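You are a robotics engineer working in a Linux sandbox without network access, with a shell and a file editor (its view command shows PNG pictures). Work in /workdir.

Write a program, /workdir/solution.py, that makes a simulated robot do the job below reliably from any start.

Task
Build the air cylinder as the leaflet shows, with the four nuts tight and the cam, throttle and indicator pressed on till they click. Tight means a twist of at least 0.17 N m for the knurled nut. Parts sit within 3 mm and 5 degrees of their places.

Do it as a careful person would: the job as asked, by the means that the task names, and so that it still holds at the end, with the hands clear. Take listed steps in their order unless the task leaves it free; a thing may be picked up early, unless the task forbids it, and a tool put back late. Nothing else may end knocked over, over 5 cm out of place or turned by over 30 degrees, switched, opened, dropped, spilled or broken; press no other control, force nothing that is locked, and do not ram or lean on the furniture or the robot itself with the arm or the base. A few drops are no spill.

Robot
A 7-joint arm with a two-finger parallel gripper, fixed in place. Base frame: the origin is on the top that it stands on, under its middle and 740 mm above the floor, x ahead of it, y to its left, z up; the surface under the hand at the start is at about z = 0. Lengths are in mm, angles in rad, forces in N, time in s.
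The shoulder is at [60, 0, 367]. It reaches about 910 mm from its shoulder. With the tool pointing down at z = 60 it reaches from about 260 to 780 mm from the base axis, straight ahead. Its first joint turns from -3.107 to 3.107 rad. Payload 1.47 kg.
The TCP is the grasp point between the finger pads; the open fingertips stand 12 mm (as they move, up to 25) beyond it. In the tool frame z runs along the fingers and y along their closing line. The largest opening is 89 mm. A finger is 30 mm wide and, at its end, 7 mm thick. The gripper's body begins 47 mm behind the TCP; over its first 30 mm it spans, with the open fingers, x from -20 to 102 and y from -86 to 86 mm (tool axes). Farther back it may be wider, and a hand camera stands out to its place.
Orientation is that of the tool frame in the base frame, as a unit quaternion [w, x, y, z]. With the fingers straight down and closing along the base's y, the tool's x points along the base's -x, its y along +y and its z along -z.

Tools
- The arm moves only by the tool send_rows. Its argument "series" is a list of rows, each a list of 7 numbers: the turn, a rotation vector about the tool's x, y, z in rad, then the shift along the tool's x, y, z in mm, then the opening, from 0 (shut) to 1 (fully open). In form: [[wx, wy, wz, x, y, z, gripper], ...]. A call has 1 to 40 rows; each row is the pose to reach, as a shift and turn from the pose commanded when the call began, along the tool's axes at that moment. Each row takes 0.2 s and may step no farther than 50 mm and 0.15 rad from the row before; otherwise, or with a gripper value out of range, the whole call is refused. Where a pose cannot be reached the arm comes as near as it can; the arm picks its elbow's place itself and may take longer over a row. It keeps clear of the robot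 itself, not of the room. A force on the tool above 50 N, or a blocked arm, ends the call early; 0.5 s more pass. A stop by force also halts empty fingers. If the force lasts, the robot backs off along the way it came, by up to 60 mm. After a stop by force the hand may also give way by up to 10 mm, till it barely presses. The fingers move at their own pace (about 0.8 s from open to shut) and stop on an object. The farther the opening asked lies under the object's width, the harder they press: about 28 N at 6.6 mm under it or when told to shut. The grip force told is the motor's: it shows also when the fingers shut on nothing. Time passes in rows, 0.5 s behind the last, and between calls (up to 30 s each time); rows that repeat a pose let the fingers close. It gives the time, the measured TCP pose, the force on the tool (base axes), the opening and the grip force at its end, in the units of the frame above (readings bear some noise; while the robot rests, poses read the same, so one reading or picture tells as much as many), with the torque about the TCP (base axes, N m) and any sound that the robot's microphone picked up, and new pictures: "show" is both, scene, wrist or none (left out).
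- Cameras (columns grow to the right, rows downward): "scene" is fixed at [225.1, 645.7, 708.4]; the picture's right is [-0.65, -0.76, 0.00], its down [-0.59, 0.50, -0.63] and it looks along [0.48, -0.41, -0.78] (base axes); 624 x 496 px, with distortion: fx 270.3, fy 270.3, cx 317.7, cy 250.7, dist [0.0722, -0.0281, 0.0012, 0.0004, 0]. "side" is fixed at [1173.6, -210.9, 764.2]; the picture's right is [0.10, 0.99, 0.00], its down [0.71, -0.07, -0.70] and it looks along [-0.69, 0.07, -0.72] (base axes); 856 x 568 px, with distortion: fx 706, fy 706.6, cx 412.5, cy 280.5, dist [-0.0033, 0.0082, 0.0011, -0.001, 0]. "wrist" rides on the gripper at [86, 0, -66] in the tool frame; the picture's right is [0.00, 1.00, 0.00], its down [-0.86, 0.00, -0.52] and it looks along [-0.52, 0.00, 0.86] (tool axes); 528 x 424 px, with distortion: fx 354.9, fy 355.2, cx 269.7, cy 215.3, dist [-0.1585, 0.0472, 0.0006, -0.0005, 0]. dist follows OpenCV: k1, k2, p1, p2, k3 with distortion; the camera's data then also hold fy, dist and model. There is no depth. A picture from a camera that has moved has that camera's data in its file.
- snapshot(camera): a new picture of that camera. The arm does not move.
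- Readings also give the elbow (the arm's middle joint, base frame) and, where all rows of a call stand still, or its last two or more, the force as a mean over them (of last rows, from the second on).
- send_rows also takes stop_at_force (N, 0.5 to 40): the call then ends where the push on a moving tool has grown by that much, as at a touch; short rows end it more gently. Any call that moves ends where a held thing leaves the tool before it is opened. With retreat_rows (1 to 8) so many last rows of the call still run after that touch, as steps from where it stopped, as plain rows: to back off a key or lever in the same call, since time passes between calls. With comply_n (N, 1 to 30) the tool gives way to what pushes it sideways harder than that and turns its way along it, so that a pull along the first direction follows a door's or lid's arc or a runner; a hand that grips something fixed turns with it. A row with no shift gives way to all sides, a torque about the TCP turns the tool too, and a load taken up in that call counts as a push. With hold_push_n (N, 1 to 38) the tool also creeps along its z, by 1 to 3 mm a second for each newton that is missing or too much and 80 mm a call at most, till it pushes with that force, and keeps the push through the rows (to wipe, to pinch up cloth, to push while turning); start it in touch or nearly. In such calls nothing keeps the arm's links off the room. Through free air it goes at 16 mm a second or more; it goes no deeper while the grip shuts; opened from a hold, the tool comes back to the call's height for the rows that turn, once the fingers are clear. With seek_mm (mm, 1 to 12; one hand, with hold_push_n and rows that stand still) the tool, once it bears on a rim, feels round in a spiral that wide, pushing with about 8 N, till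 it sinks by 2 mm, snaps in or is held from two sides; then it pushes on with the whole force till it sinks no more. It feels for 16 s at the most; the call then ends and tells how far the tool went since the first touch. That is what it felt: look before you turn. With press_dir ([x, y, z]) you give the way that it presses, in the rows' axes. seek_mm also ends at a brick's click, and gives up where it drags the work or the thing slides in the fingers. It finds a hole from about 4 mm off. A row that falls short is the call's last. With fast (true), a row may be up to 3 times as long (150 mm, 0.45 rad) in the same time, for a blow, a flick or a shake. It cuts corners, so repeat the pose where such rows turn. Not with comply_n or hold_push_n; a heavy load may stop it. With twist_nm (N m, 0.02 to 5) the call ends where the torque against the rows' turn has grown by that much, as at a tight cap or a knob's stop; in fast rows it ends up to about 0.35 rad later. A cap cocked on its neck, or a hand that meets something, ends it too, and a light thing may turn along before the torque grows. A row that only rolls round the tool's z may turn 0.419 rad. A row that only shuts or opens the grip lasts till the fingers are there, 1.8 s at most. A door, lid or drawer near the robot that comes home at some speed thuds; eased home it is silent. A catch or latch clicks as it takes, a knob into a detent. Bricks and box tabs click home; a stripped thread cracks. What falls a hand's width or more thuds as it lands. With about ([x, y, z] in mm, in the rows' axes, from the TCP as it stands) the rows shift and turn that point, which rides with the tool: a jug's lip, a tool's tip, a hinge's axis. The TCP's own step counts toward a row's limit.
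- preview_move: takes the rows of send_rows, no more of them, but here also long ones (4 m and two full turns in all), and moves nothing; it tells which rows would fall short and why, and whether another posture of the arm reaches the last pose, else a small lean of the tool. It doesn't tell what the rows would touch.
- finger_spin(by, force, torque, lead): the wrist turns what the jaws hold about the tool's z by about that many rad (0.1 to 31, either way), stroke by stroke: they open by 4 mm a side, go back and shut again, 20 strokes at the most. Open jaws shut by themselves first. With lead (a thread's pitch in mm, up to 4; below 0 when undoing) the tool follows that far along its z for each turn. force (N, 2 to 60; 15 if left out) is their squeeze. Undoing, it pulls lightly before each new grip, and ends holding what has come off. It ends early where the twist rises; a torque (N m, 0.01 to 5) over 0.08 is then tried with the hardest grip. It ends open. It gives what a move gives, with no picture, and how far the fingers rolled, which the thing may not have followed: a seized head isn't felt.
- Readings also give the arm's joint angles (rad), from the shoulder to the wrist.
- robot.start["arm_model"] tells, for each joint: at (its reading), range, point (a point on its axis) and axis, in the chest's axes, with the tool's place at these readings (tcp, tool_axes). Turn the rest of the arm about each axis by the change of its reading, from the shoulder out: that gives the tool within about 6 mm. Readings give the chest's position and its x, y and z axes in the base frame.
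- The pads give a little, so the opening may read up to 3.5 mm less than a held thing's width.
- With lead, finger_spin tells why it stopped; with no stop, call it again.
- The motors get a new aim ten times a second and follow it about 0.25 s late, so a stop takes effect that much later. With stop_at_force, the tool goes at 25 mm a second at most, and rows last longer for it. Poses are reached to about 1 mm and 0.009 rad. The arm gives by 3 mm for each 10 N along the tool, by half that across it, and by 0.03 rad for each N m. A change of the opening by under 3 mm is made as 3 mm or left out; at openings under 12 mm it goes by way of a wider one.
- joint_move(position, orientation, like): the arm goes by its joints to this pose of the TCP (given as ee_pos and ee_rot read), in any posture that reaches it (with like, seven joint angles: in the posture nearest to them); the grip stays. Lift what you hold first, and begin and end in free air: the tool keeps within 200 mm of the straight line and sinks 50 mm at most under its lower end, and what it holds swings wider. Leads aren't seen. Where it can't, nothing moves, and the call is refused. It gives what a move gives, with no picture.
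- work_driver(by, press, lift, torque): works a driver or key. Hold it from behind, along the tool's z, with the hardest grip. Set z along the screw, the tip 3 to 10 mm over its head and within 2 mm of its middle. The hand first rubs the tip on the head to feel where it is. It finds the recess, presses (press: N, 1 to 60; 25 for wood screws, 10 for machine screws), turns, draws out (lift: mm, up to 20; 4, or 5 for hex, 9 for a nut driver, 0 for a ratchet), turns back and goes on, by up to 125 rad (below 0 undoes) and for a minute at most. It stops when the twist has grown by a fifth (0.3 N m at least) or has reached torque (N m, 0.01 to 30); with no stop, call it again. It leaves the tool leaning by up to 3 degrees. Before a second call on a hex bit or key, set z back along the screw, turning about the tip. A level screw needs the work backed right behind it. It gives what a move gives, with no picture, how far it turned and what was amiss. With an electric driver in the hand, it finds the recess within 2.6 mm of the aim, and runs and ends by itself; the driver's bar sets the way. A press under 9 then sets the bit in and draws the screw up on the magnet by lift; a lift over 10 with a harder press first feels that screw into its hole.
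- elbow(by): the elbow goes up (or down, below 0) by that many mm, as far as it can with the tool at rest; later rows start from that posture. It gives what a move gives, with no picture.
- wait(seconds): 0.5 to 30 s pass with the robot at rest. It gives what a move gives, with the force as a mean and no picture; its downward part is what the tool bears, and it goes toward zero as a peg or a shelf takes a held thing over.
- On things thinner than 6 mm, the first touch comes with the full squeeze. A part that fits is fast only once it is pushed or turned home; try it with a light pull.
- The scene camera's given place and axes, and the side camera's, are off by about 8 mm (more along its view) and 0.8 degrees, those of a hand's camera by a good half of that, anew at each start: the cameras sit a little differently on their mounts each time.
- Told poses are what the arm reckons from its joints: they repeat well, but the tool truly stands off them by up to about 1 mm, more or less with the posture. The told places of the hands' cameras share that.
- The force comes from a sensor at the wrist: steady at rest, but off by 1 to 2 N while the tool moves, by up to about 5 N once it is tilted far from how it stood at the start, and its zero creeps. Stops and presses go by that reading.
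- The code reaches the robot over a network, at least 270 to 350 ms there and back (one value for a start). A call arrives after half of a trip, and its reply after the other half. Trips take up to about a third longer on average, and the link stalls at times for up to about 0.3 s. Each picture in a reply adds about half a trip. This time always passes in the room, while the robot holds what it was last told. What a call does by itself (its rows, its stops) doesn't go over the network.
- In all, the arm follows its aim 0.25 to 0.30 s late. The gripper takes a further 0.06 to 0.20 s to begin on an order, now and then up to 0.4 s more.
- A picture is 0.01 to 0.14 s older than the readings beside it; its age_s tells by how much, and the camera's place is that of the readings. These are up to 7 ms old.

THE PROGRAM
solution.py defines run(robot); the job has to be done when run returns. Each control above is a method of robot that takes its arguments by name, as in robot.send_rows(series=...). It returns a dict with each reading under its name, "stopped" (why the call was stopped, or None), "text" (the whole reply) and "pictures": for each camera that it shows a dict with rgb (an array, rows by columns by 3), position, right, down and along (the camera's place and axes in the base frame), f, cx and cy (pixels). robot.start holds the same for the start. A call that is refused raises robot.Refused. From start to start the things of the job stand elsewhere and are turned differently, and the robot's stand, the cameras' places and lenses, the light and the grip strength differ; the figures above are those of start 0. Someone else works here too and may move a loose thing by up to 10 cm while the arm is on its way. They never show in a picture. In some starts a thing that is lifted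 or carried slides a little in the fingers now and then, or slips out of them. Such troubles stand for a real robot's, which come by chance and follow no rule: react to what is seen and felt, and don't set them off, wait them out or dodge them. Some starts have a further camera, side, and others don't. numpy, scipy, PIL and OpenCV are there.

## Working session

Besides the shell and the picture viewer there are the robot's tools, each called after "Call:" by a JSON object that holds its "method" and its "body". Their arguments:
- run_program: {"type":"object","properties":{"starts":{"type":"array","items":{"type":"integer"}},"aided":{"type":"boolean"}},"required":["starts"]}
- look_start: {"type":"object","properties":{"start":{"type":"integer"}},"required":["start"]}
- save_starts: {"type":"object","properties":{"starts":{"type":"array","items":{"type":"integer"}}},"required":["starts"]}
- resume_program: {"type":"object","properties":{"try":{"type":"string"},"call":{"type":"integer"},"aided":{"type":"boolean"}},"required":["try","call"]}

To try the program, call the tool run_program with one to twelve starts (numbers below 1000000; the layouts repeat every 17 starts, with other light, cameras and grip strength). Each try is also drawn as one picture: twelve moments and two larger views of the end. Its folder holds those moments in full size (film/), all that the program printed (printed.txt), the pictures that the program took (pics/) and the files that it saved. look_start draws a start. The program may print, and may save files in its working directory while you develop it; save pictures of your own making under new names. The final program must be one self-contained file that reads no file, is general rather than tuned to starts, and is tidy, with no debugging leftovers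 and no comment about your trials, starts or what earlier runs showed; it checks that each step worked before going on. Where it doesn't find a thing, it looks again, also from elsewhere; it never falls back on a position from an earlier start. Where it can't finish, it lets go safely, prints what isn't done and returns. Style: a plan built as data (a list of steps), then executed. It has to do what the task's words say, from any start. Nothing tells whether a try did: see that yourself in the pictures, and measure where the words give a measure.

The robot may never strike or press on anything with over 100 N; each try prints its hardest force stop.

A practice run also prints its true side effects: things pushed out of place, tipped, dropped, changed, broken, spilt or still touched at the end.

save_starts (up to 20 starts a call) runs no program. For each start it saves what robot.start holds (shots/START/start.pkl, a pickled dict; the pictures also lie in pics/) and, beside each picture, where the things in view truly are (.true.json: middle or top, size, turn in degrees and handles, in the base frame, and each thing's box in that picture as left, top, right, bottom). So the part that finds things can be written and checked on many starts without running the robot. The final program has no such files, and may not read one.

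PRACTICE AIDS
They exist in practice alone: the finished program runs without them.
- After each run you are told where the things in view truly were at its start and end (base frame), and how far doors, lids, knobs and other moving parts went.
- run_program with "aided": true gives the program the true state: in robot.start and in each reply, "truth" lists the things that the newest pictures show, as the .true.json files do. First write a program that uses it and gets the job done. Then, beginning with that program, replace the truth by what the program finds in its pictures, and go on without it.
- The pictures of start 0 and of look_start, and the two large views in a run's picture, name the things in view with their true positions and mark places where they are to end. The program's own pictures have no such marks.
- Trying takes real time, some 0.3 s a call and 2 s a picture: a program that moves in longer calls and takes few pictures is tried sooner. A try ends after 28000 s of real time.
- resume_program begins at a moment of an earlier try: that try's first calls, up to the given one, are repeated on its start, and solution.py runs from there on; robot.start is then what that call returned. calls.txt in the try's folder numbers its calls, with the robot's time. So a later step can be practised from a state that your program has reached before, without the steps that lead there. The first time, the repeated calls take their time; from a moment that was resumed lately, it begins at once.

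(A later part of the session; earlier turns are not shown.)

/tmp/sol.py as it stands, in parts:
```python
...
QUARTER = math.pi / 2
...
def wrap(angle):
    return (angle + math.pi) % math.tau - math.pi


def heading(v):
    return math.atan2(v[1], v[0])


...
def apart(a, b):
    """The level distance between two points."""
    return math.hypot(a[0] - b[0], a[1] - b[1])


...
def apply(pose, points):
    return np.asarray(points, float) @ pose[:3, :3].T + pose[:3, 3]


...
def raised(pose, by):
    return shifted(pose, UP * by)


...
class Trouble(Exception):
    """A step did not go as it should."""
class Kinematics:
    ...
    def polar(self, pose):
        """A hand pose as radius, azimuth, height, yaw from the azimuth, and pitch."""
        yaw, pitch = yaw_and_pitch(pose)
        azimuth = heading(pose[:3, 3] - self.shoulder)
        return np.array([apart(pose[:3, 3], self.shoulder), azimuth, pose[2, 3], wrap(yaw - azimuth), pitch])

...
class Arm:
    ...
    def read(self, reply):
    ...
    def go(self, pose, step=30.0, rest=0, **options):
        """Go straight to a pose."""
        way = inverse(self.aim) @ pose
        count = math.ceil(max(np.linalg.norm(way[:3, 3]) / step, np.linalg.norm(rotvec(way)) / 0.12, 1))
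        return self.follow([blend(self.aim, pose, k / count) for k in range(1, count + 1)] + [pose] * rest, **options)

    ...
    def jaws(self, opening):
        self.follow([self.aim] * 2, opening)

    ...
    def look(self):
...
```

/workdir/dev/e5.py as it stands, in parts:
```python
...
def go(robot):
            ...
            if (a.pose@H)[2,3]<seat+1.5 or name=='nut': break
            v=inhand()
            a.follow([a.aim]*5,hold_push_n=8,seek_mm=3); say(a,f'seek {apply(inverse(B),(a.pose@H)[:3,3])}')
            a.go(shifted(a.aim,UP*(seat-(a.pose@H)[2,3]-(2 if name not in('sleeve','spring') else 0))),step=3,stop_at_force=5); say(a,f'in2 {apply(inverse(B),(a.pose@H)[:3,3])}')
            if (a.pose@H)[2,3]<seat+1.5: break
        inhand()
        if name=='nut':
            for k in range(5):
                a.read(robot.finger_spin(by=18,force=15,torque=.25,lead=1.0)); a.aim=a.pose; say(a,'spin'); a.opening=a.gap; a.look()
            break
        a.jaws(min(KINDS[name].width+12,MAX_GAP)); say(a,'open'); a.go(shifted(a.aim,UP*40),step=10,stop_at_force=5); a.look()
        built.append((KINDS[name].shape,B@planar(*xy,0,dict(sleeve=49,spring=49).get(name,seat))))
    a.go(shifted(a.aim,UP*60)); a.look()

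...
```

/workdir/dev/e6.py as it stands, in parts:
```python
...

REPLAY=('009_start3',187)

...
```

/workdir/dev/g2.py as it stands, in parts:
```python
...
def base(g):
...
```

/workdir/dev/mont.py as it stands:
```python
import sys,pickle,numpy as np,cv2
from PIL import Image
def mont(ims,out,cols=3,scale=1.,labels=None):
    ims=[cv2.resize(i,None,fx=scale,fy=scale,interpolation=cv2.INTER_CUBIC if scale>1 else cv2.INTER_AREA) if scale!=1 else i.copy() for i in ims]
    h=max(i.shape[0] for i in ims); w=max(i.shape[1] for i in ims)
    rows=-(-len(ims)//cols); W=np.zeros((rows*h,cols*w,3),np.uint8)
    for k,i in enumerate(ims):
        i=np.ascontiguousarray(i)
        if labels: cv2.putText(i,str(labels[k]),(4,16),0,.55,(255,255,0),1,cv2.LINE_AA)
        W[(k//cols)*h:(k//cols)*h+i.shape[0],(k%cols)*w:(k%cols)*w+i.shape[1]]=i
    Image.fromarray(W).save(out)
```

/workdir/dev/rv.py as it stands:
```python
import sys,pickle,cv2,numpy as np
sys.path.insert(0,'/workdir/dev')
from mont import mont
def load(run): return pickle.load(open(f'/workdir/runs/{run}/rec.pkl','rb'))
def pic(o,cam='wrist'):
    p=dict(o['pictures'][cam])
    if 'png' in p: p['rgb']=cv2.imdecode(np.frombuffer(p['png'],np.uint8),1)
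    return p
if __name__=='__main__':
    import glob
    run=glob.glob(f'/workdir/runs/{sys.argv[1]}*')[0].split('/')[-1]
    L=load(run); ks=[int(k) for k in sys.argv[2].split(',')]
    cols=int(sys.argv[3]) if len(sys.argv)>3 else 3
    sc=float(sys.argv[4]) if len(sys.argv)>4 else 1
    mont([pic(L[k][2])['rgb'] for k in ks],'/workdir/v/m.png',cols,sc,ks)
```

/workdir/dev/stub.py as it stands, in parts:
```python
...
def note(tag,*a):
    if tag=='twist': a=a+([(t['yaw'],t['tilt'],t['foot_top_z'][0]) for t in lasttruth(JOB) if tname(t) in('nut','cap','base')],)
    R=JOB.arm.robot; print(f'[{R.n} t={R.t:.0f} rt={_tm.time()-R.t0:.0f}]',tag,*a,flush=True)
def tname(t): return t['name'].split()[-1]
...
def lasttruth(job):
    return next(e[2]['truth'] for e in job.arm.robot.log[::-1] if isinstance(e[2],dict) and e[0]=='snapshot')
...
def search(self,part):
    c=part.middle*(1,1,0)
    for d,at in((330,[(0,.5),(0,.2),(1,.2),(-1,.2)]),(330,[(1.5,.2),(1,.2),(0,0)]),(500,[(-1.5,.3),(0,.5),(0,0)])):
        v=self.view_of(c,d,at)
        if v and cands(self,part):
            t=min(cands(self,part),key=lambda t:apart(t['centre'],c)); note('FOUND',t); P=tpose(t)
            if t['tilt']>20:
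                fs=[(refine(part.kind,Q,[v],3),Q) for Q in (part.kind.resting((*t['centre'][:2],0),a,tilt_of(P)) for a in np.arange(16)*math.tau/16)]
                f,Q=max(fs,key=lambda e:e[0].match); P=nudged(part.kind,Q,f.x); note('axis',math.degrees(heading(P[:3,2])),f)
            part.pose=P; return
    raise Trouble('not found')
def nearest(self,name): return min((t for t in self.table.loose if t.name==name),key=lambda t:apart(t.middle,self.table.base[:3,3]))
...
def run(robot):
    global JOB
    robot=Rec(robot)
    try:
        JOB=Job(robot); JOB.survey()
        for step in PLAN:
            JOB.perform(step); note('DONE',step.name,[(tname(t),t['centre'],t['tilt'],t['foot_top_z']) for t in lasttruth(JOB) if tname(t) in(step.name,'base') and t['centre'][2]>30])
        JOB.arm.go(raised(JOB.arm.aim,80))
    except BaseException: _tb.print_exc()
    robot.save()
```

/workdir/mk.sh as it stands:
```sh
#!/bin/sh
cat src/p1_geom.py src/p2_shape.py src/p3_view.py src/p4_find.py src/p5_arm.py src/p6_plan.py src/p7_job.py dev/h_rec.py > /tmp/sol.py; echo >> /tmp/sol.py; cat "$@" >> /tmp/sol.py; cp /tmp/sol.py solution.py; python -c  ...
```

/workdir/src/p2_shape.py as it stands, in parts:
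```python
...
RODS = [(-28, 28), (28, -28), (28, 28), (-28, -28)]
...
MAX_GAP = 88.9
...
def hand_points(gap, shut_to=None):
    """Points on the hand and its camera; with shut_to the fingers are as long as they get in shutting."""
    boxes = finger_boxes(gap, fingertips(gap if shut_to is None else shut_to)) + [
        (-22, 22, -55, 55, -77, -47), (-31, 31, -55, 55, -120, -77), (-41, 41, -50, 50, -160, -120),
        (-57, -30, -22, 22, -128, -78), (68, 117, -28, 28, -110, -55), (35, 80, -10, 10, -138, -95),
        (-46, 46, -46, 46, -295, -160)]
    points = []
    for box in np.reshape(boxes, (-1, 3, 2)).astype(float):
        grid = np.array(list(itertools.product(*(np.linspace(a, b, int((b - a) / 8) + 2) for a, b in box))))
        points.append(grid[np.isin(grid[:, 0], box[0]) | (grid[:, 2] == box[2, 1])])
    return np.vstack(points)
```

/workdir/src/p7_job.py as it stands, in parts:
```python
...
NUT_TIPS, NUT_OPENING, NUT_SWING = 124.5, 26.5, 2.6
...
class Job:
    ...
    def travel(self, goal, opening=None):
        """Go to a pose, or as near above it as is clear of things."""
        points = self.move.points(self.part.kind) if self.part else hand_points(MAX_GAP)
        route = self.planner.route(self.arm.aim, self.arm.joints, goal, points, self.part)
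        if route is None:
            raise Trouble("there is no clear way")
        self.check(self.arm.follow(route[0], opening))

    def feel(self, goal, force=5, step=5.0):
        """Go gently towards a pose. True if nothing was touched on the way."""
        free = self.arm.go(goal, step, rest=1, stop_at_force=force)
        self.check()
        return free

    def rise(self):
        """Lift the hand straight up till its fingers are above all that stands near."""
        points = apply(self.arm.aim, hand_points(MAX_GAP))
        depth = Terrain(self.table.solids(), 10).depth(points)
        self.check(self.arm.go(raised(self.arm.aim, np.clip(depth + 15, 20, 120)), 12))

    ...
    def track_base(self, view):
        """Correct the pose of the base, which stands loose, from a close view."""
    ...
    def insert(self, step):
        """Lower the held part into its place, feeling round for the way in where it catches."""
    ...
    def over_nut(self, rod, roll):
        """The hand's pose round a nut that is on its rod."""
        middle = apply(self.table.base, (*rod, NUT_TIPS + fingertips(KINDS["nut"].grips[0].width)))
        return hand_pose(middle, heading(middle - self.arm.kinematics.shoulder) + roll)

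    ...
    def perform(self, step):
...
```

```bash
cd /workdir && grep -l finger_spin runs/*/calls.txt; python - <<'E'
import sys; sys.path.insert(0,'dev')
from rv import *
for r in ('009_start3','010_start3'):
    L=load(r)
    for k,(n,kw,o) in enumerate(L):
        if n=='finger_spin': print(r,k,kw,o if isinstance(o,str) else o['text'][:900].replace('\n',' | '),'\n')
E
```

```text
runs/009_start3/calls.txt
runs/015_start30/calls.txt
009_start3 188 {'by': 18, 'force': 15, 'torque': 0.25, 'lead': 1.0} t: 400.0 | ee_pos: [331.1, -272.5, 150.2] | ee_rot: [0.0, -0.23, 0.973, -0.005] | force: [0.6, 1.1, 0.2] | mean force: [0.66, 0.94, 0.21] | moment: [-0.16, 0.09, 0.0] | finger_gap: 32.3 | grasp_force: 0.1 | joint angles: [-0.401, 0.068, -0.379, 2.564, 0.042, 0.508, 1.861] | elbow: [115.1, -45.1, 655.9] | chest position: [0.0, 0.0, 367.0] | chest axes: [[1.0, 0.0, 0.0], [0.0, 1.0, 0.0], [0.0, 0.0, 1.0]] | fingers rolled: 17.994 | strokes: 7 

009_start3 190 {'by': 18, 'force': 15, 'torque': 0.25, 'lead': 1.0} t: 460.4 | ee_pos: [330.9, -273.1, 145.6] | ee_rot: [-0.006, 0.208, 0.978, 0.0] | force: [0.7, 1.4, 0.2] | mean force: [0.79, 1.54, 0.08] | moment: [-0.21, 0.11, 0.0] | finger_gap: 32.3 | grasp_force: 0.0 | joint angles: [-0.223, 0.099, -0.552, 2.548, 0.091, 0.52, 2.707] | elbow: [125.9, -43.1, 653.8] | chest position: [0.0, 0.0, 367.0] | chest axes: [[1.0, 0.0, 0.0], [0.0, 1.0, 0.0], [0.0, 0.0, 1.0]] | fingers rolled: 16.581 | strokes: 6 

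009_start3 192 {'by': 18, 'force': 15, 'torque': 0.25, 'lead': 1.0} t: 536.2 | ee_pos: [330.5, -274.2, 154.3] | ee_rot: [-0.003, -0.466, 0.885, 0.013] | force: [0.8, 0.9, 0.1] | mean force: [0.91, 1.0, 0.79] | moment: [-0.14, 0.12, 0.0] | finger_gap: 0.0 | grasp_force: 22.9 | joint angles: [-0.312, 0.077, -0.475, 2.529, 0.066, 0.572, 1.33] | elbow: [117.9, -44.1, 655.7] | chest position: [0.0, 0.0, 367.0] | chest axes: [[1.0, 0.0, 0.0], [0.0, 1.0, 0.0], [0.0, 0.0, 1.0]] | fingers rolled: 8.552 | strokes: 5 | stopped: the grip shut on nothing 

009_start3 194 {'by': 18, 'force': 15, 'torque': 0.25, 'lead': 1.0} t: 539.1 | ee_pos: [330.5, -274.2, 154.3] | ee_rot: [-0.003, -0.466, 0.885, 0.013] | force: [0.7, 0.9, 0.2] | mean force: [0.75, 0.95, 0.26] | moment: [-0.13, 0.11, 0.01] | finger_gap: 0.0 | grasp_force: 23.2 | joint angles: [-0.312, 0.077, -0.475, 2.529, 0.066, 0.572, 1.33] | elbow: [117.9, -44.1, 655.7] | chest position: [0.0, 0.0, 367.0] | chest axes: [[1.0, 0.0, 0.0], [0.0, 1.0, 0.0], [0.0, 0.0, 1.0]] | fingers rolled: 0.0 | strokes: 0 | stopped: the jaws are shut, and hold nothing 

009_start3 196 {'by': 18, 'force': 15, 'torque': 0.25, 'lead': 1.0} t: 541.9 | ee_pos: [330.5, -274.2, 154.3] | ee_rot: [-0.003, -0.466, 0.885, 0.013] | force: [0.8, 1.0, 0.2] | mean force: [0.74, 0.96, 0.22] | moment: [-0.15, 0.11, 0.0] | finger_gap: 0.0 | grasp_force: 22.9 | joint angles: [-0.312, 0.077, -0.475, 2.529, 0.066, 0.572, 1.33] | elbow: [117.9, -44.1, 655.7] | chest position: [0.0, 0.0, 367.0] | chest axes: [[1.0, 0.0, 0.0], [0.0, 1.0, 0.0], [0.0, 0.0, 1.0]] | fingers rolled: 0.0 | strokes: 0 | stopped: the jaws are shut, and hold nothing 
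```

```bash
cd /workdir && cut -c1-400 runs/015_start30/printed.txt | head -50; cat dev/e8.py; grep -n -E "^29[0-4] " runs/017_start3/calls.txt; wc -l runs/017_start3/calls.txt
```

```text
t: 465.1
ee_pos: [421.3, -336.7, 149.9]
ee_rot: [0.0, 0.942, 0.336, 0.0]
force: [0.5, 1.6, 0.6]
moment: [-0.09, 0.07, -0.01]
finger_gap: 21.7
grasp_force: 27.1
joint angles: [-1.063, 0.37, 0.316, 2.143, -0.185, 0.653, -1.302]
elbow: [148.0, -125.1, 621.9]
joints allow a turn about the tool's z of: [5.236, -2.269]
chest position: [0.1, -0.1, 367.1]
chest axes: [[1.0, 0.0, 0.0], [0.0, 1.0, 0.0], [0.0, 0.0, 1.0]]
stopped in row 5: the torque grew by the amount asked; the commanded pose is now the measured one
(np.float64(0.006), 21.7, [2.5, 1.9, 0.4]) [([420.0, -338.0, 123.0], -70.0, [114.0, 131.0])]
0 (np.float64(0.038), 22.0, [-2.6, 0.0, 1.1]) [([420.0, -338.0, 123.0], -75.0, [114.0, 131.0])]
1 (np.float64(0.02), 22.0, [-0.4, 0.9, 0.7]) [([420.0, -338.0, 123.0], -81.0, [114.0, 131.0])]
2 (np.float64(0.012), 22.0, [-0.2, 0.8, 0.9]) [([420.0, -338.0, 123.0], -86.0, [114.0, 131.0])]
3 (np.float64(0.025), 22.0, [-0.3, 1.1, 0.8]) [([420.0, -338.0, 123.0], -92.0, [114.0, 131.0])]
4 (np.float64(0.008), 22.0, [-0.8, 1.1, 1.5]) [([420.0, -338.0, 123.0], -98.0, [114.0, 131.0])]
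5 (np.float64(0.015), 22.0, [-0.8, 1.5, 1.0]) [([420.0, -338.0, 123.0], -103.0, [114.0, 131.0])]
6 (np.float64(0.017), 22.0, [-0.8, 1.1, 0.8]) [([420.0, -338.0, 123.0], -108.0, [114.0, 131.0])]
7 (np.float64(0.025), 22.0, [-0.3, 0.9, 1.1]) [([420.0, -338.0, 123.0], -114.0, [114.0, 131.0])]
8 (np.float64(0.025), 22.0, [-0.6, 0.8, 0.8]) [([420.0, -338.0, 123.0], -119.0, [114.0, 131.0])]
9 (np.float64(-0.008), 22.0, [-0.3, 1.2, 1.6]) [([420.0, -338.0, 123.0], -124.0, [114.0, 131.0])]
10 (np.float64(0.02), 21.7, [-0.4, 1.1, 0.9]) [([420.0, -338.0, 123.0], -129.0, [114.0, 131.0])]
11 (np.float64(0.01), 21.7, [0.2, 0.6, 0.9]) [([420.0, -338.0, 123.0], -135.0, [114.0, 131.0])]
12 (np.float64(0.002), 21.7, [-1.6, 0.4, 0.9]) [([420.0, -338.0, 123.0], -135.0, [114.0, 131.0])]
13 (np.float64(0.018), 21.1, [0.3, 0.7, 0.4]) [([420.0, -338.0, 123.0], -139.0, [114.0, 131.0])]
14 (np.float64(0.018), 21.1, [0.1, 0.6, 0.4]) [([420.0, -338.0, 123.0], -144.0, [114.0, 131.0])]
15 (np.float64(0.023), 21.1, [-0.1, 1.0, 0.8]) [([420.0, -338.0, 123.0], -150.0, [114.0, 131.0])]
16 (np.float64(0.028), 21.1, [0.3, 0.6, 0.3]) [([420.0, -338.0, 123.0], -156.0, [114.0, 131.0])]
17 (np.float64(0.015), 21.1, [0.0, 0.7, 0.5]) [([420.0, -338.0, 123.0], -161.0, [114.0, 131.0])]
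18 (np.float64(0.032), 21.1, [0.5, 0.7, 0.6]) [([420.0, -338.0, 123.0], -167.0, [114.0, 131.0])]
19 (np.float64(0.01), 21.1, [0.5, 0.7, 0.6]) [([420.0, -338.0, 123.0], -172.0, [114.0, 131.0])]
20 (np.float64(0.02), 21.1, [0.2, 0.9, 0.8]) [([420.0, -338.0, 123.0], -178.0, [114.0, 131.0])]
21 (np.float64(0.042), 21.1, [0.0, 0.4, 0.7]) [([420.0, -338.0, 123.0], 177.0, [114.0, 131.0])]
22 (np.float64(0.058), 21.1, [-0.2, 0.6, 0.9]) [([420.0, -338.0, 123.0], 172.0, [114.0, 131.0])]
23 (np.float64(0.053), 21.1, [-0.4, 1.1, 1.3]) [([420.0, -338.0, 123.0], 166.0, [114.0, 131.0])]
24 (np.float64(0.045), 21.1, [-0.3, 0.1, 0.5]) [([420.0, -338.0, 123.0], 161.0, [114.0, 131.0])]
25 (np.float64(0.06), 21.1, [-0.1, 0.6, 0.6]) [([420.0, -338.0, 123.0], 155.0, [114.0, 131.0])]
26 (np.float64(0.057), 21.1, [1.8, -1.9, 0.5]) [([420.0, -338.0, 123.0], 150.0, [114.0, 131.0])]
27 (np.float64(0.058), 21.1, [-0.5, 0.6, 1.7]) [([420.0, -338.0, 123.0], 145.0, [114.0, 131.0])]
28 (np.float64(0.062), 21.1, [-3.4, 0.0, 1.2]) [([420.0, -338.0, 123.0], 139.0, [114.0, 131.0])]
29 (np.float64(0.082), 21.7, [-2.4, -1.2, 0.7]) [([420.0, -338.0, 123.0], 133.0, [114.0, 131.0])]
[([420.0, -338.0, 123.0], 133.0, [114.0, 131.0])]
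t: 677.6
ee_pos: [420.9, -337.3, 149.6]
ee_rot: [0.002, 0.934, 0.358, -0.001]
force: [0.2, 0.6, 0.6]
mean force: [0.1, 0.68, 0.58]
def say(a,tag): print(a.robot.t,tag,a.pose[:3,3],np.array(yaw_and_pitch(a.pose)),'q',a.joints,'elbow',a.reply['elbow'],a.stopped)
def run(robot):
    robot=Rec(robot); a=Arm(robot); K=a.kinematics; say(a,'start')
    az=K.azimuth(a.aim); psi=wrap(yaw_and_pitch(a.aim)[0]-az)
    psi=min((psi+k*math.tau for k in(-1,0,1)),key=lambda p:abs(p+a.joints[6]))
    a.go(shifted(a.aim,UP*(400-a.aim[2,3]))); say(a,'up')
    a.read(robot.elbow(by=300)); say(a,'elbow')
    p0=a.aim[:3,3]; p1=np.array([540,0,400.]); y0=az+psi
    a.follow([hand_pose(p0+(p1-p0)*k/30,y0*(1-k/30)) for k in range(1,31)]); say(a,'middle')
    a.read(robot.elbow(by=300)); say(a,'elbow')
    P=a.aim; q=K.solve(P); x,y,z,w=Rotation.from_matrix(P[:3,:3]).as_quat()
    print('stray',max(np.linalg.norm(K.forward(a.joints+(q-a.joints)*s)[0][:3,3]-P[:3,3]) for s in np.linspace(0,1,11)))
    a.read(robot.joint_move(position=P[:3,3].tolist(),orientation=[w,x,y,z],like=q.tolist())); a.aim=a.pose; say(a,'joint')
    a.follow([hand_pose(p1+(-100*k/20,0,0),2.6*k/20) for k in range(1,21)]); say(a,'roll')
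    a.follow([hand_pose(p1+(-100,0,-k*10),2.6-.13*k) for k in range(1,21)]); say(a,'roll')
    a.read(robot.elbow(by=300)); say(a,'elbow')
290:290 655.0 s send_rows
291:291 656.2 s send_rows
292:292 656.6 s snapshot
293:293 659.9 s send_rows
294:294 660.2 s snapshot
496 runs/017_start3/calls.txt
```

```bash
cd /workdir && python - <<'E'
s=open('src/p2_shape.py').read()
s+='''EMPTY_HAND = np.vstack([hand_points(gap) for gap in (0, 45, MAX_GAP)])


'''
s=s.replace("    return np.vstack(points)\n\n\nEMPTY","    return np.vstack(points)\n\n\nEMPTY")
open('src/p2_shape.py','w').write(s)
s=open('src/p6_plan.py').read()
s=s.replace("hand_points(MAX_GAP)","EMPTY_HAND")
open('src/p6_plan.py','w').write(s)
s=open('src/p7_job.py').read()
s=s.replace("hand_points(MAX_GAP)","EMPTY_HAND")
open('src/p7_job.py','w').write(s)
E
tail -12 src/p2_shape.py
cat > dev/exp1.py <<'E'

def nut_yaw(job,rod):
    job.arm.look(); p=apply(job.table.base,(*rod,0))
    T=lasttruth(job); c=[t for t in T if tname(t)=='nut' and apart(t['centre'],p)<12]
    b=[(t['centre'][:2],t['yaw']) for t in T if tname(t)=='base']
    return c[0]['yaw'] if c else float('nan'),b
def x_twist(self,rod,limits,speed,deeper):
    arm=self.arm
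    outward = heading(apply(self.table.base, (*rod, 0)) - self.table.base[:3, 3])
    roll = (outward - arm.kinematics.polar(self.table.base)[1] + 0.5 + QUARTER) % math.pi - QUARTER
    self.travel(raised(self.over_nut(rod, roll), 25), NUT_OPENING + 6)
    self.track_base(arm.look())
    P=raised(self.over_nut(rod, roll),-deeper)
    if not self.feel(P): raise Trouble("the hand does not get round the nut")
    y0,b=nut_yaw(self,rod); out=[]
    for lim in limits:
        for k in range(3):
            arm.jaws(0)
            if lim==9:
                r=arm.robot.finger_spin(by=1.0,force=28,torque=0.22); arm.read(r); arm.aim=arm.pose; note('spin',r['text'].split('chest axes')[1][50:].replace('\n',' | '),r['moment']); st=True
            else: st=not arm.roll(math.copysign(1.0,lim),speed,twist_nm=abs(lim))
            tq=arm.torque; tn=roll-arm.kinematics.polar(arm.aim)[3]
            arm.go(P if False else arm.aim,opening=NUT_OPENING,rest=1); arm.go(P)
            y,b=nut_yaw(self,rod); out.append(f'{lim}:{"S" if st else "-"} hand {math.degrees(tn):.0f} nut {math.degrees(wrap(math.radians(y0-y))):.0f} M{tq}'); y0=y
            if st or abs(lim)>0.22 or lim<0: break
    note('XT',rod,speed,deeper,' | '.join(out),b)
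    self.rise()
def x_tighten(self,step):
    h=int(abs(self.arm.robot.start['ee_pos'][0]*10)+abs(self.arm.robot.start['ee_pos'][1]*10))
    speed=(0.04,0.08,0.16)[h%3]; deeper=(0,3)[(h//3)%2]
    for lims in ((0.12,),(0.2,0.2)):
        for rod in RODS: x_twist(self,rod,lims,speed,deeper)
    x_twist(self,RODS[0],(0.2,0.24,0.28,0.4,-0.1,-0.15,-0.2,0.2,0.2),speed,deeper)
    x_twist(self,RODS[1],(0.2,9,0.2),speed,deeper)
    return True
Job.tighten=x_tighten
E
python - <<'E'
s=open('/workdir/dev/stub.py').read()
s=s.replace("""            JOB.perform(step); note('DONE'""","""            try: JOB.perform(step)
            except Exception: _tb.print_exc(); note('FAILED',step.name); JOB.part=None
            note('DONE'""")
s=s.replace("""    raise Trouble('not found')""","""    note('NOTFOUND',[t for t in lasttruth(self) if tname(t)==part.name],[t for t in lasttruth(self) if tname(t)=='base'])
    raise Trouble('not found')""")
s=s.replace("""    if tag=='twist': a=a+([(t['yaw'],t['tilt'],t['foot_top_z'][0]) for t in lasttruth(JOB) if tname(t) in('nut','cap','base')],)\n""","")
open('/workdir/dev/stub.py','w').write(s)
E
sed -i 's/^LIMIT_S, LIMIT_CALLS = .*/LIMIT_S, LIMIT_CALLS = 3000, 1200/' dev/h_rec.py
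./mk.sh dev/stub.py dev/exp1.py && python dev/tplan.py 3 5 | cut -c1-200
```

```text
        (-57, -30, -22, 22, -128, -78), (68, 117, -28, 28, -110, -55), (35, 80, -10, 10, -138, -95),
        (-46, 46, -46, 46, -295, -160)]
    points = []
    for box in np.reshape(boxes, (-1, 3, 2)).astype(float):
        grid = np.array(list(itertools.product(*(np.linspace(a, b, int((b - a) / 8) + 2) for a, b in box))))
        points.append(grid[np.isin(grid[:, 0], box[0]) | (grid[:, 2] == box[2, 1])])
    return np.vstack(points)


EMPTY_HAND = np.vstack([hand_points(gap) for gap in (0, 45, MAX_GAP)])


--- 3
   cam [r166 psi0.0 p-30 w22 o38 e50 -> r472 psi0.0 p-30 0.6s] [r470 psi0.0 p0 w22 o38 e0 -> r348 psi0.4 p0 0.1s]
   throttle [r181 psi-1.1 p-23 w17 o33 e0 -> r375 psi0.0 p-22 0.5s] [r368 psi0.0 p45 w17 o33 e0 -> r350 psi1.7 p-45 0.1s]
   indicator [r344 psi-2.2 p60 w16 o32 e0 -> r306 psi1.7 p-30 0.2s]
--- 5
   barrel [r736 psi-0.0 p7 w47 o63 e0 -> r679 psi0.0 p7 0.3s] [r680 psi0.0 p0 w47 o63 e0 -> r433 psi0.1 p0 0.1s]
   nut [r167 psi0.0 p-15 w22 o38 e0 -> r409 psi0.0 p-15 0.3s] [r410 psi0.0 p0 w22 o38 e0 -> r408 psi0.1 p0 0.1s]
   throttle [r293 psi1.9 p38 w17 o33 e0 -> r516 psi0.6 p-52 0.1s]
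   indicator [r102 psi-0.4 p-30 w16 o55 e50 -> r375 psi0.0 p-30 0.2s] [r366 psi0.0 p45 w16 o32 e0 -> r517 psi0.0 p-45 0.1s]
```

Call:
{"method": "run_program", "body": {"starts": [102,104,105,106,107,108,109,110,111,112,113,114], "aided": true}}

```text
start 102: the program ran to its end; ended at 1457 s after 729 calls; force stops 0; side effects: none; picture: runs/018_start102/film.png
truly, at the start (base frame, mm): cylinder base middle [489.0, -360.0, 63.0], turned 133.0 degrees; cylinder barrel middle [678.0, -519.0, 35.0], turned -114.0 degrees; piston middle [350.0, -295.0, 64.0], turned -42.0 degrees; stop sleeve middle [628.0, -200.0, 10.0], turned -99.0 degrees; return spring middle [615.0, -293.0, 22.0], turned -82.0 degrees; front cap middle [726.0, -375.0, 18.0], turned 68.0 degrees; guide bush middle [568.0, -479.0, 12.0], turned -132.0 degrees; knurled nut middle [453.0, -139.0, 9.0], turned -21.0 degrees; knurled nut middle [231.0, 64.0, 9.0], turned -161.0 degrees; knurled nut middle [347.0, 47.0, 9.0], turned -86.0 degrees; knurled nut middle [363.0, -8.0, 9.0], turned 138.0 degrees; trip cam middle [291.0, -176.0, 12.0], turned 5.0 degrees; air throttle middle [434.0, -5.0, 9.0], turned -28.0 degrees; pressure indicator middle [384.0, -103.0, 8.0], turned -105.0 degrees
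truly, at the end (base frame, mm): cylinder base middle [487.0, -360.0, 63.0], turned 132.0 degrees; cylinder barrel middle [476.0, -370.0, 65.0], turned -17.0 degrees; piston middle [476.0, -370.0, 99.0], turned -44.0 degrees; stop sleeve middle [476.0, -371.0, 61.0], turned -129.0 degrees; return spring middle [475.0, -370.0, 73.0], turned -98.0 degrees; front cap middle [476.0, -370.0, 112.0], turned -48.0 degrees; guide bush middle [476.0, -371.0, 128.0], turned -136.0 degrees; knurled nut middle [474.0, -410.0, 122.0], turned -89.0 degrees; knurled nut middle [516.0, -372.0, 122.0], turned 106.0 degrees; knurled nut middle [437.0, -368.0, 122.0], turned -173.0 degrees; knurled nut middle [478.0, -331.0, 122.0], turned 69.0 degrees; trip cam middle [476.0, -370.0, 165.0], turned -6.0 degrees; air throttle middle [537.0, -345.0, 56.0], turned 42.0 degrees; pressure indicator middle [507.0, -312.0, 53.0], turned 45.0 degrees; leaflet middle [246.0, -436.0, 133.0], turned 145.0 degrees; fitting holder middle [258.0, -95.0, 9.0], turned 135.0 degrees
 ] [-21.34 -59.64  44.68] [-1.68  1.13  1.1 ]
[659 t=1316 rt=1745] probe [1.  1.7] [-20.18 -61.2   46.  ] [-0.15  0.13  0.7 ]
[662 t=1322 rt=1752] probe [0. 2.] [-22.25 -59.84  34.1 ] [-0.66  0.47 -0.2 ]
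[666 t=1336 rt=1761] touch -0.05863986500213514 [0.4 0.6 1.5]
[667 t=1340 rt=1766] pressed 0.24136013499786202 [0.6 0.4 2.1] []
[669 t=1346 rt=1775] pressed -1.0586398650021351 [0.2 0.5 2.2] ['snap']
[672 t=1350 rt=1779] in None
[672 t=1350 rt=1779] DONE throttle [('base', [487.0, -360.0, 63.0], 0, [0.0, 126.0]), ('throttle', [537.0, -345.0, 56.0], 0, [32.0, 80.0])]
[672 t=1350 rt=1779] move indicator [341.4   -0.37  28.6    1.68   1.05] [549.18  -0.57  77.56   1.31  -0.52] True
[674 t=1353 rt=1781] seen Fit(x=array([-0.76,  1.09, -0.01]), match=0.6213501100617695, count=123)
[678 t=1362 rt=1785] low [ 0.29 -0.32  0.02] 0.381607551884845
[678 t=1362 rt=1785] H [ 2.65  0.   44.62] [ 2.44 -0.   45.42]
[682 t=1368 rt=1790] held Fit(x=array([ 0.08, -0.45,  2.91,  0.04]), match=0.6005601149338943, count=104) [0.6, 0.6, 0.58]
[685 t=1377 rt=1798] held Fit(x=array([-0.06,  0.17, -0.03,  0.02]), match=0.5998466565058782, count=104) [0.6, 0.4, 0.2]
[685 t=1377 rt=1798] base Fit(x=array([-0. , -0.1, -0. ]), match=0.8286898743872549, count=204)
[687 t=1381 rt=1800] probe [0. 0.] [ 22.04 -61.08  45.65] [-0.38  0.48  0.  ]
[690 t=1385 rt=1805] probe [1. 0.] [ 23.3  -61.98  46.59] [ 0.44 -0.26  0.8 ]
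[693 t=1389 rt=1810] probe [0.5 0.9] [ 21.52 -60.68  45.05] [-0.92  1.51  0.4 ]
[696 t=1393 rt=1814] probe [-0.5  0.9] [ 22.   -61.65  45.65] [-0.16  0.42  0.2 ]
[699 t=1398 rt=1819] probe [-1.  0.] [ 21.23 -61.78  45.44] [0.28 0.01 0.7 ]
[702 t=1402 rt=1822] probe [-0.5 -0.9] [ 21.21 -62.95  46.46] [ 0.22 -0.2   0.7 ]
[705 t=1406 rt=1827] probe [ 0.5 -0.9] [ 22.62 -63.41  46.55] [ 0.15 -0.13  0.9 ]
[708 t=1410 rt=1831] probe [2. 0.] [ 24.43 -62.25  46.65] [0.14 0.01 0.8 ]
[711 t=1414 rt=1835] probe [1.7 1. ] [ 22.39 -60.27  44.76] [-0.59  0.54  0.3 ]
[714 t=1418 rt=1839] probe [1.  1.7] [ 23.98 -60.82  46.41] [-0.58  0.26  0.5 ]
[717 t=1423 rt=1844] probe [0. 2.] [ 21.65 -59.81  35.29] [-0.75  0.82  0.3 ]
[722 t=1441 rt=1855] touch -0.05863986500213514 [0.4 0.3 1.7]
[723 t=1445 rt=1861] pressed -0.05863986500213514 [0.4 0.2 2.8] []
[725 t=1451 rt=1873] pressed -1.258639865002138 [ 0.1 -0.6  2.6] ['snap']
[728 t=1454 rt=1876] in None
[728 t=1454 rt=1876] DONE indicator [('base', [487.0, -360.0, 63.0], 0, [0.0, 126.0]), ('indicator', [507.0, -312.0, 53.0], 0, [32.0, 73.0])]

start 104: the program ran to its end; ended at 1224 s after 628 calls; force stops 0; side effects: none; picture: runs/018_start104/film.png
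truly, at the start (base frame, mm): cylinder base middle [455.0, -203.0, 63.0], turned 135.0 degrees; cylinder barrel middle [555.0, -7.0, 35.0], turned -27.0 degrees; piston middle [709.0, -154.0, 64.0], turned 179.0 degrees; stop sleeve middle [609.0, -215.0, 10.0], turned 23.0 degrees; return spring middle [625.0, -139.0, 22.0], turned -163.0 degrees; front cap middle [626.0, -332.0, 18.0], turned 110.0 degrees; guide bush middle [779.0, -419.0, 12.0], turned -120.0 degrees; knurled nut middle [523.0, -297.0, 9.0], turned -180.0 degrees; knurled nut middle [538.0, -78.0, 9.0], turned 170.0 degrees; knurled nut middle [498.0, 34.0, 9.0], turned -13.0 degrees; knurled nut middle [381.0, -104.0, 9.0], turned 69.0 degrees; trip cam middle [319.0, -75.0, 12.0], turned 86.0 degrees; air throttle middle [360.0, 90.0, 9.0], turned 111.0 degrees; pressure indicator middle [341.0, 12.0, 8.0], turned 174.0 degrees; leaflet middle [223.0, -365.0, 133.0], turned 138.0 degrees; fitting holder middle [258.0, -25.0, 9.0], turned 135.0 degrees
truly, at the end (base frame, mm): cylinder base middle [454.0, -204.0, 63.0], turned 134.0 degrees; cylinder barrel middle [444.0, -214.0, 65.0], turned -71.0 degrees; piston middle [444.0, -215.0, 99.0], turned 146.0 degrees; stop sleeve middle [444.0, -214.0, 61.0], turned -8.0 degrees; return spring middle [445.0, -216.0, 73.0], turned 164.0 degrees; front cap middle [444.0, -214.0, 112.0], turned 134.0 degrees; guide bush middle [444.0, -215.0, 128.0], turned -76.0 degrees; knurled nut middle [443.0, -254.0, 122.0], turned 138.0 degrees; knurled nut middle [404.0, -214.0, 122.0], turned 120.0 degrees; knurled nut middle [483.0, -214.0, 122.0], turned -83.0 degrees; knurled nut middle [444.0, -174.0, 122.0], turned 15.0 degrees; trip cam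 middle [444.0, -215.0, 165.0], turned 56.0 degrees; air throttle middle [503.0, -186.0, 56.0], turned 44.0 degrees; pressure indicator middle [473.0, -155.0, 53.0], turned 69.0 degrees; fitting holder middle [258.0, -25.0, 9.0], turned 135.0 degrees; leaflet middle [223.0, -365.0, 133.0], turned 138.0 degrees
 match=0.7870799473353794, count=126)
[568 t=1092 rt=1306] low [-0.33 -0.06 -0.  ] 0.6375470479329427
[568 t=1092 rt=1306] H [ 6.53  0.   43.25] [ 6.89  0.   43.53]
[572 t=1096 rt=1310] held Fit(x=array([ 0.15, -0.1 ,  0.89,  0.01]), match=0.6921679973602295, count=96) [0.67, 0.69, 0.66]
[576 t=1112 rt=1321] held Fit(x=array([-0.08,  0.17,  0.06,  0.01]), match=0.6178072690963745, count=96) [0.62, 0.26, 0.34]
[576 t=1112 rt=1321] base Fit(x=array([ 0.59,  0.61, -0.  ]), match=0.790370926657557, count=263)
[578 t=1116 rt=1325] probe [0. 0.] [-22.21 -62.85  34.81] [-1.26 -0.59 -0.3 ]
[582 t=1130 rt=1337] touch 0.04136013499785918 [-0.9 -0.4  0.4]
[583 t=1133 rt=1344] pressed -1.0586398650021351 [-1.  -0.4  0.6] ['snap']
[586 t=1137 rt=1348] in None
[586 t=1137 rt=1348] DONE throttle [('base', [454.0, -204.0, 63.0], 0, [0.0, 126.0]), ('throttle', [503.0, -186.0, 56.0], 0, [32.0, 80.0])]
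[586 t=1137 rt=1348] move indicator [274.72   0.05  27.19  -0.15   0.  ] [373.5   -0.12  27.19   0.     0.  ] False
[588 t=1140 rt=1351] seen Fit(x=array([-0.79, -0.22,  0.02]), match=0.6382866237474525, count=115)
[592 t=1149 rt=1356] low [-0.57  0.39 -0.03] 0.6907673676808676
[592 t=1149 rt=1356] H [26.14  0.   19.45] [27.   -0.   19.19]
[596 t=1154 rt=1361] held Fit(x=array([-0.03, -0.02, -0.35,  0.01]), match=0.6476691109793526, count=70) [0.65, 0.21, 0.1]
[601 t=1163 rt=1368] move indicator [365.49  -0.12  31.33   0.     0.79] [450.31  -0.31  71.77   1.08  -0.79] True
[603 t=1166 rt=1371] seen Fit(x=array([0.96, 2.62, 0.01]), match=0.6044000042371513, count=121)
[607 t=1174 rt=1377] low [-0.5   0.4  -0.01] 0.5290010755307206
[607 t=1174 rt=1377] H [ 7.4   0.   40.72] [ 8.09 -0.   41.08]
[611 t=1179 rt=1382] held Fit(x=array([ 0.13,  0.11, -0.13,  0.01]), match=0.534669743027798, count=86) [0.51, 0.53, 0.52]
[614 t=1188 rt=1392] held Fit(x=array([-0.01,  0.16,  0.38, -0.01]), match=0.5412685483001, count=86) [0.54, 0.39, 0.28]
[614 t=1188 rt=1392] base Fit(x=array([-0.06,  0.66,  0.  ]), match=0.7291742602424442, count=213)
[616 t=1192 rt=1396] probe [0. 0.] [ 21.43 -62.52  35.01] [-0.35  0.07  0.4 ]
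[621 t=1210 rt=1410] touch 0.34136013499785633 [-0.9 -0.1  0.6]
[622 t=1213 rt=1417] pressed 0.24136013499786202 [-0.7 -0.3  1.6] []
[624 t=1218 rt=1430] pressed -1.0586398650021351 [-0.6  0.2  0.5] ['snap']
[627 t=1222 rt=1435] in None
[627 t=1222 rt=1435] DONE indicator [('base', [454.0, -204.0, 63.0], 0, [0.0, 126.0]), ('indicator', [473.0, -155.0, 53.0], 0, [32.0, 73.0])]

start 105: the program ran to its end; ended at 1481 s after 709 calls; force stops 0; side effects: none; picture: runs/018_start105/film.png
truly, at the start (base frame, mm): cylinder base middle [321.0, -223.0, 63.0], turned 158.0 degrees; cylinder barrel middle [486.0, -72.0, 35.0], turned 53.0 degrees; piston middle [553.0, -436.0, 64.0], turned -69.0 degrees; stop sleeve middle [602.0, -397.0, 10.0], turned 4.0 degrees; return spring middle [456.0, -273.0, 22.0], turned 143.0 degrees; front cap middle [674.0, -328.0, 18.0], turned 17.0 degrees; guide bush middle [508.0, -251.0, 12.0], turned -154.0 degrees; knurled nut middle [626.0, -198.0, 9.0], turned 26.0 degrees; knurled nut middle [298.0, -72.0, 9.0], turned -40.0 degrees; knurled nut middle [532.0, -123.0, 9.0], turned -6.0 degrees; knurled nut middle [431.0, -12.0, 9.0], turned 65.0 degrees; trip cam middle [148.0, -138.0, 12.0], turned -153.0 degrees; air throttle middle [241.0, 29.0, 9.0], turned 129.0 degrees; pressure indicator middle [381.0, -87.0, 8.0], turned 43.0 degrees; leaflet middle [144.0, -395.0, 133.0], turned 134.0 degrees; fitting holder middle [187.0, -95.0, 9.0], turned 135.0 degrees
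truly, at the end (base frame, mm): cylinder base middle [320.0, -223.0, 63.0], turned 157.0 degrees; cylinder barrel middle [314.0, -237.0, 65.0], turned 39.0 degrees; piston middle [314.0, -237.0, 99.0], turned -50.0 degrees; stop sleeve middle [314.0, -237.0, 61.0], turned 7.0 degrees; return spring middle [315.0, -239.0, 73.0], turned 155.0 degrees; front cap middle [314.0, -238.0, 112.0], turned 67.0 degrees; guide bush middle [314.0, -237.0, 128.0], turned -148.0 degrees; knurled nut middle [350.0, -222.0, 122.0], turned 7.0 degrees; knurled nut middle [329.0, -273.0, 122.0], turned -87.0 degrees; knurled nut middle [299.0, -200.0, 122.0], turned -34.0 degrees; knurled nut middle [277.0, -252.0, 122.0], turned 22.0 degrees; trip cam middle [314.0, -237.0, 165.0], turned -33.0 degrees; air throttle middle [358.0, -188.0, 56.0], turned 88.0 degrees; pressure indicator middle [317.0, -171.0, 53.0], turned 37.0 degrees; fitting holder middle [187.0, -95.0, 9.0], turned 135.0 degrees; leaflet middle [144.0, -395.0, 133.0], turned 134.0 degrees
.3 ]
[634 t=1323 rt=1842] probe [-0. -2.] [-22.4  -64.33  46.62] [-0.35  0.07  1.  ]
[637 t=1327 rt=1846] probe [ 1.  -1.7] [-21.02 -63.9   46.76] [-0.15 -0.17  0.3 ]
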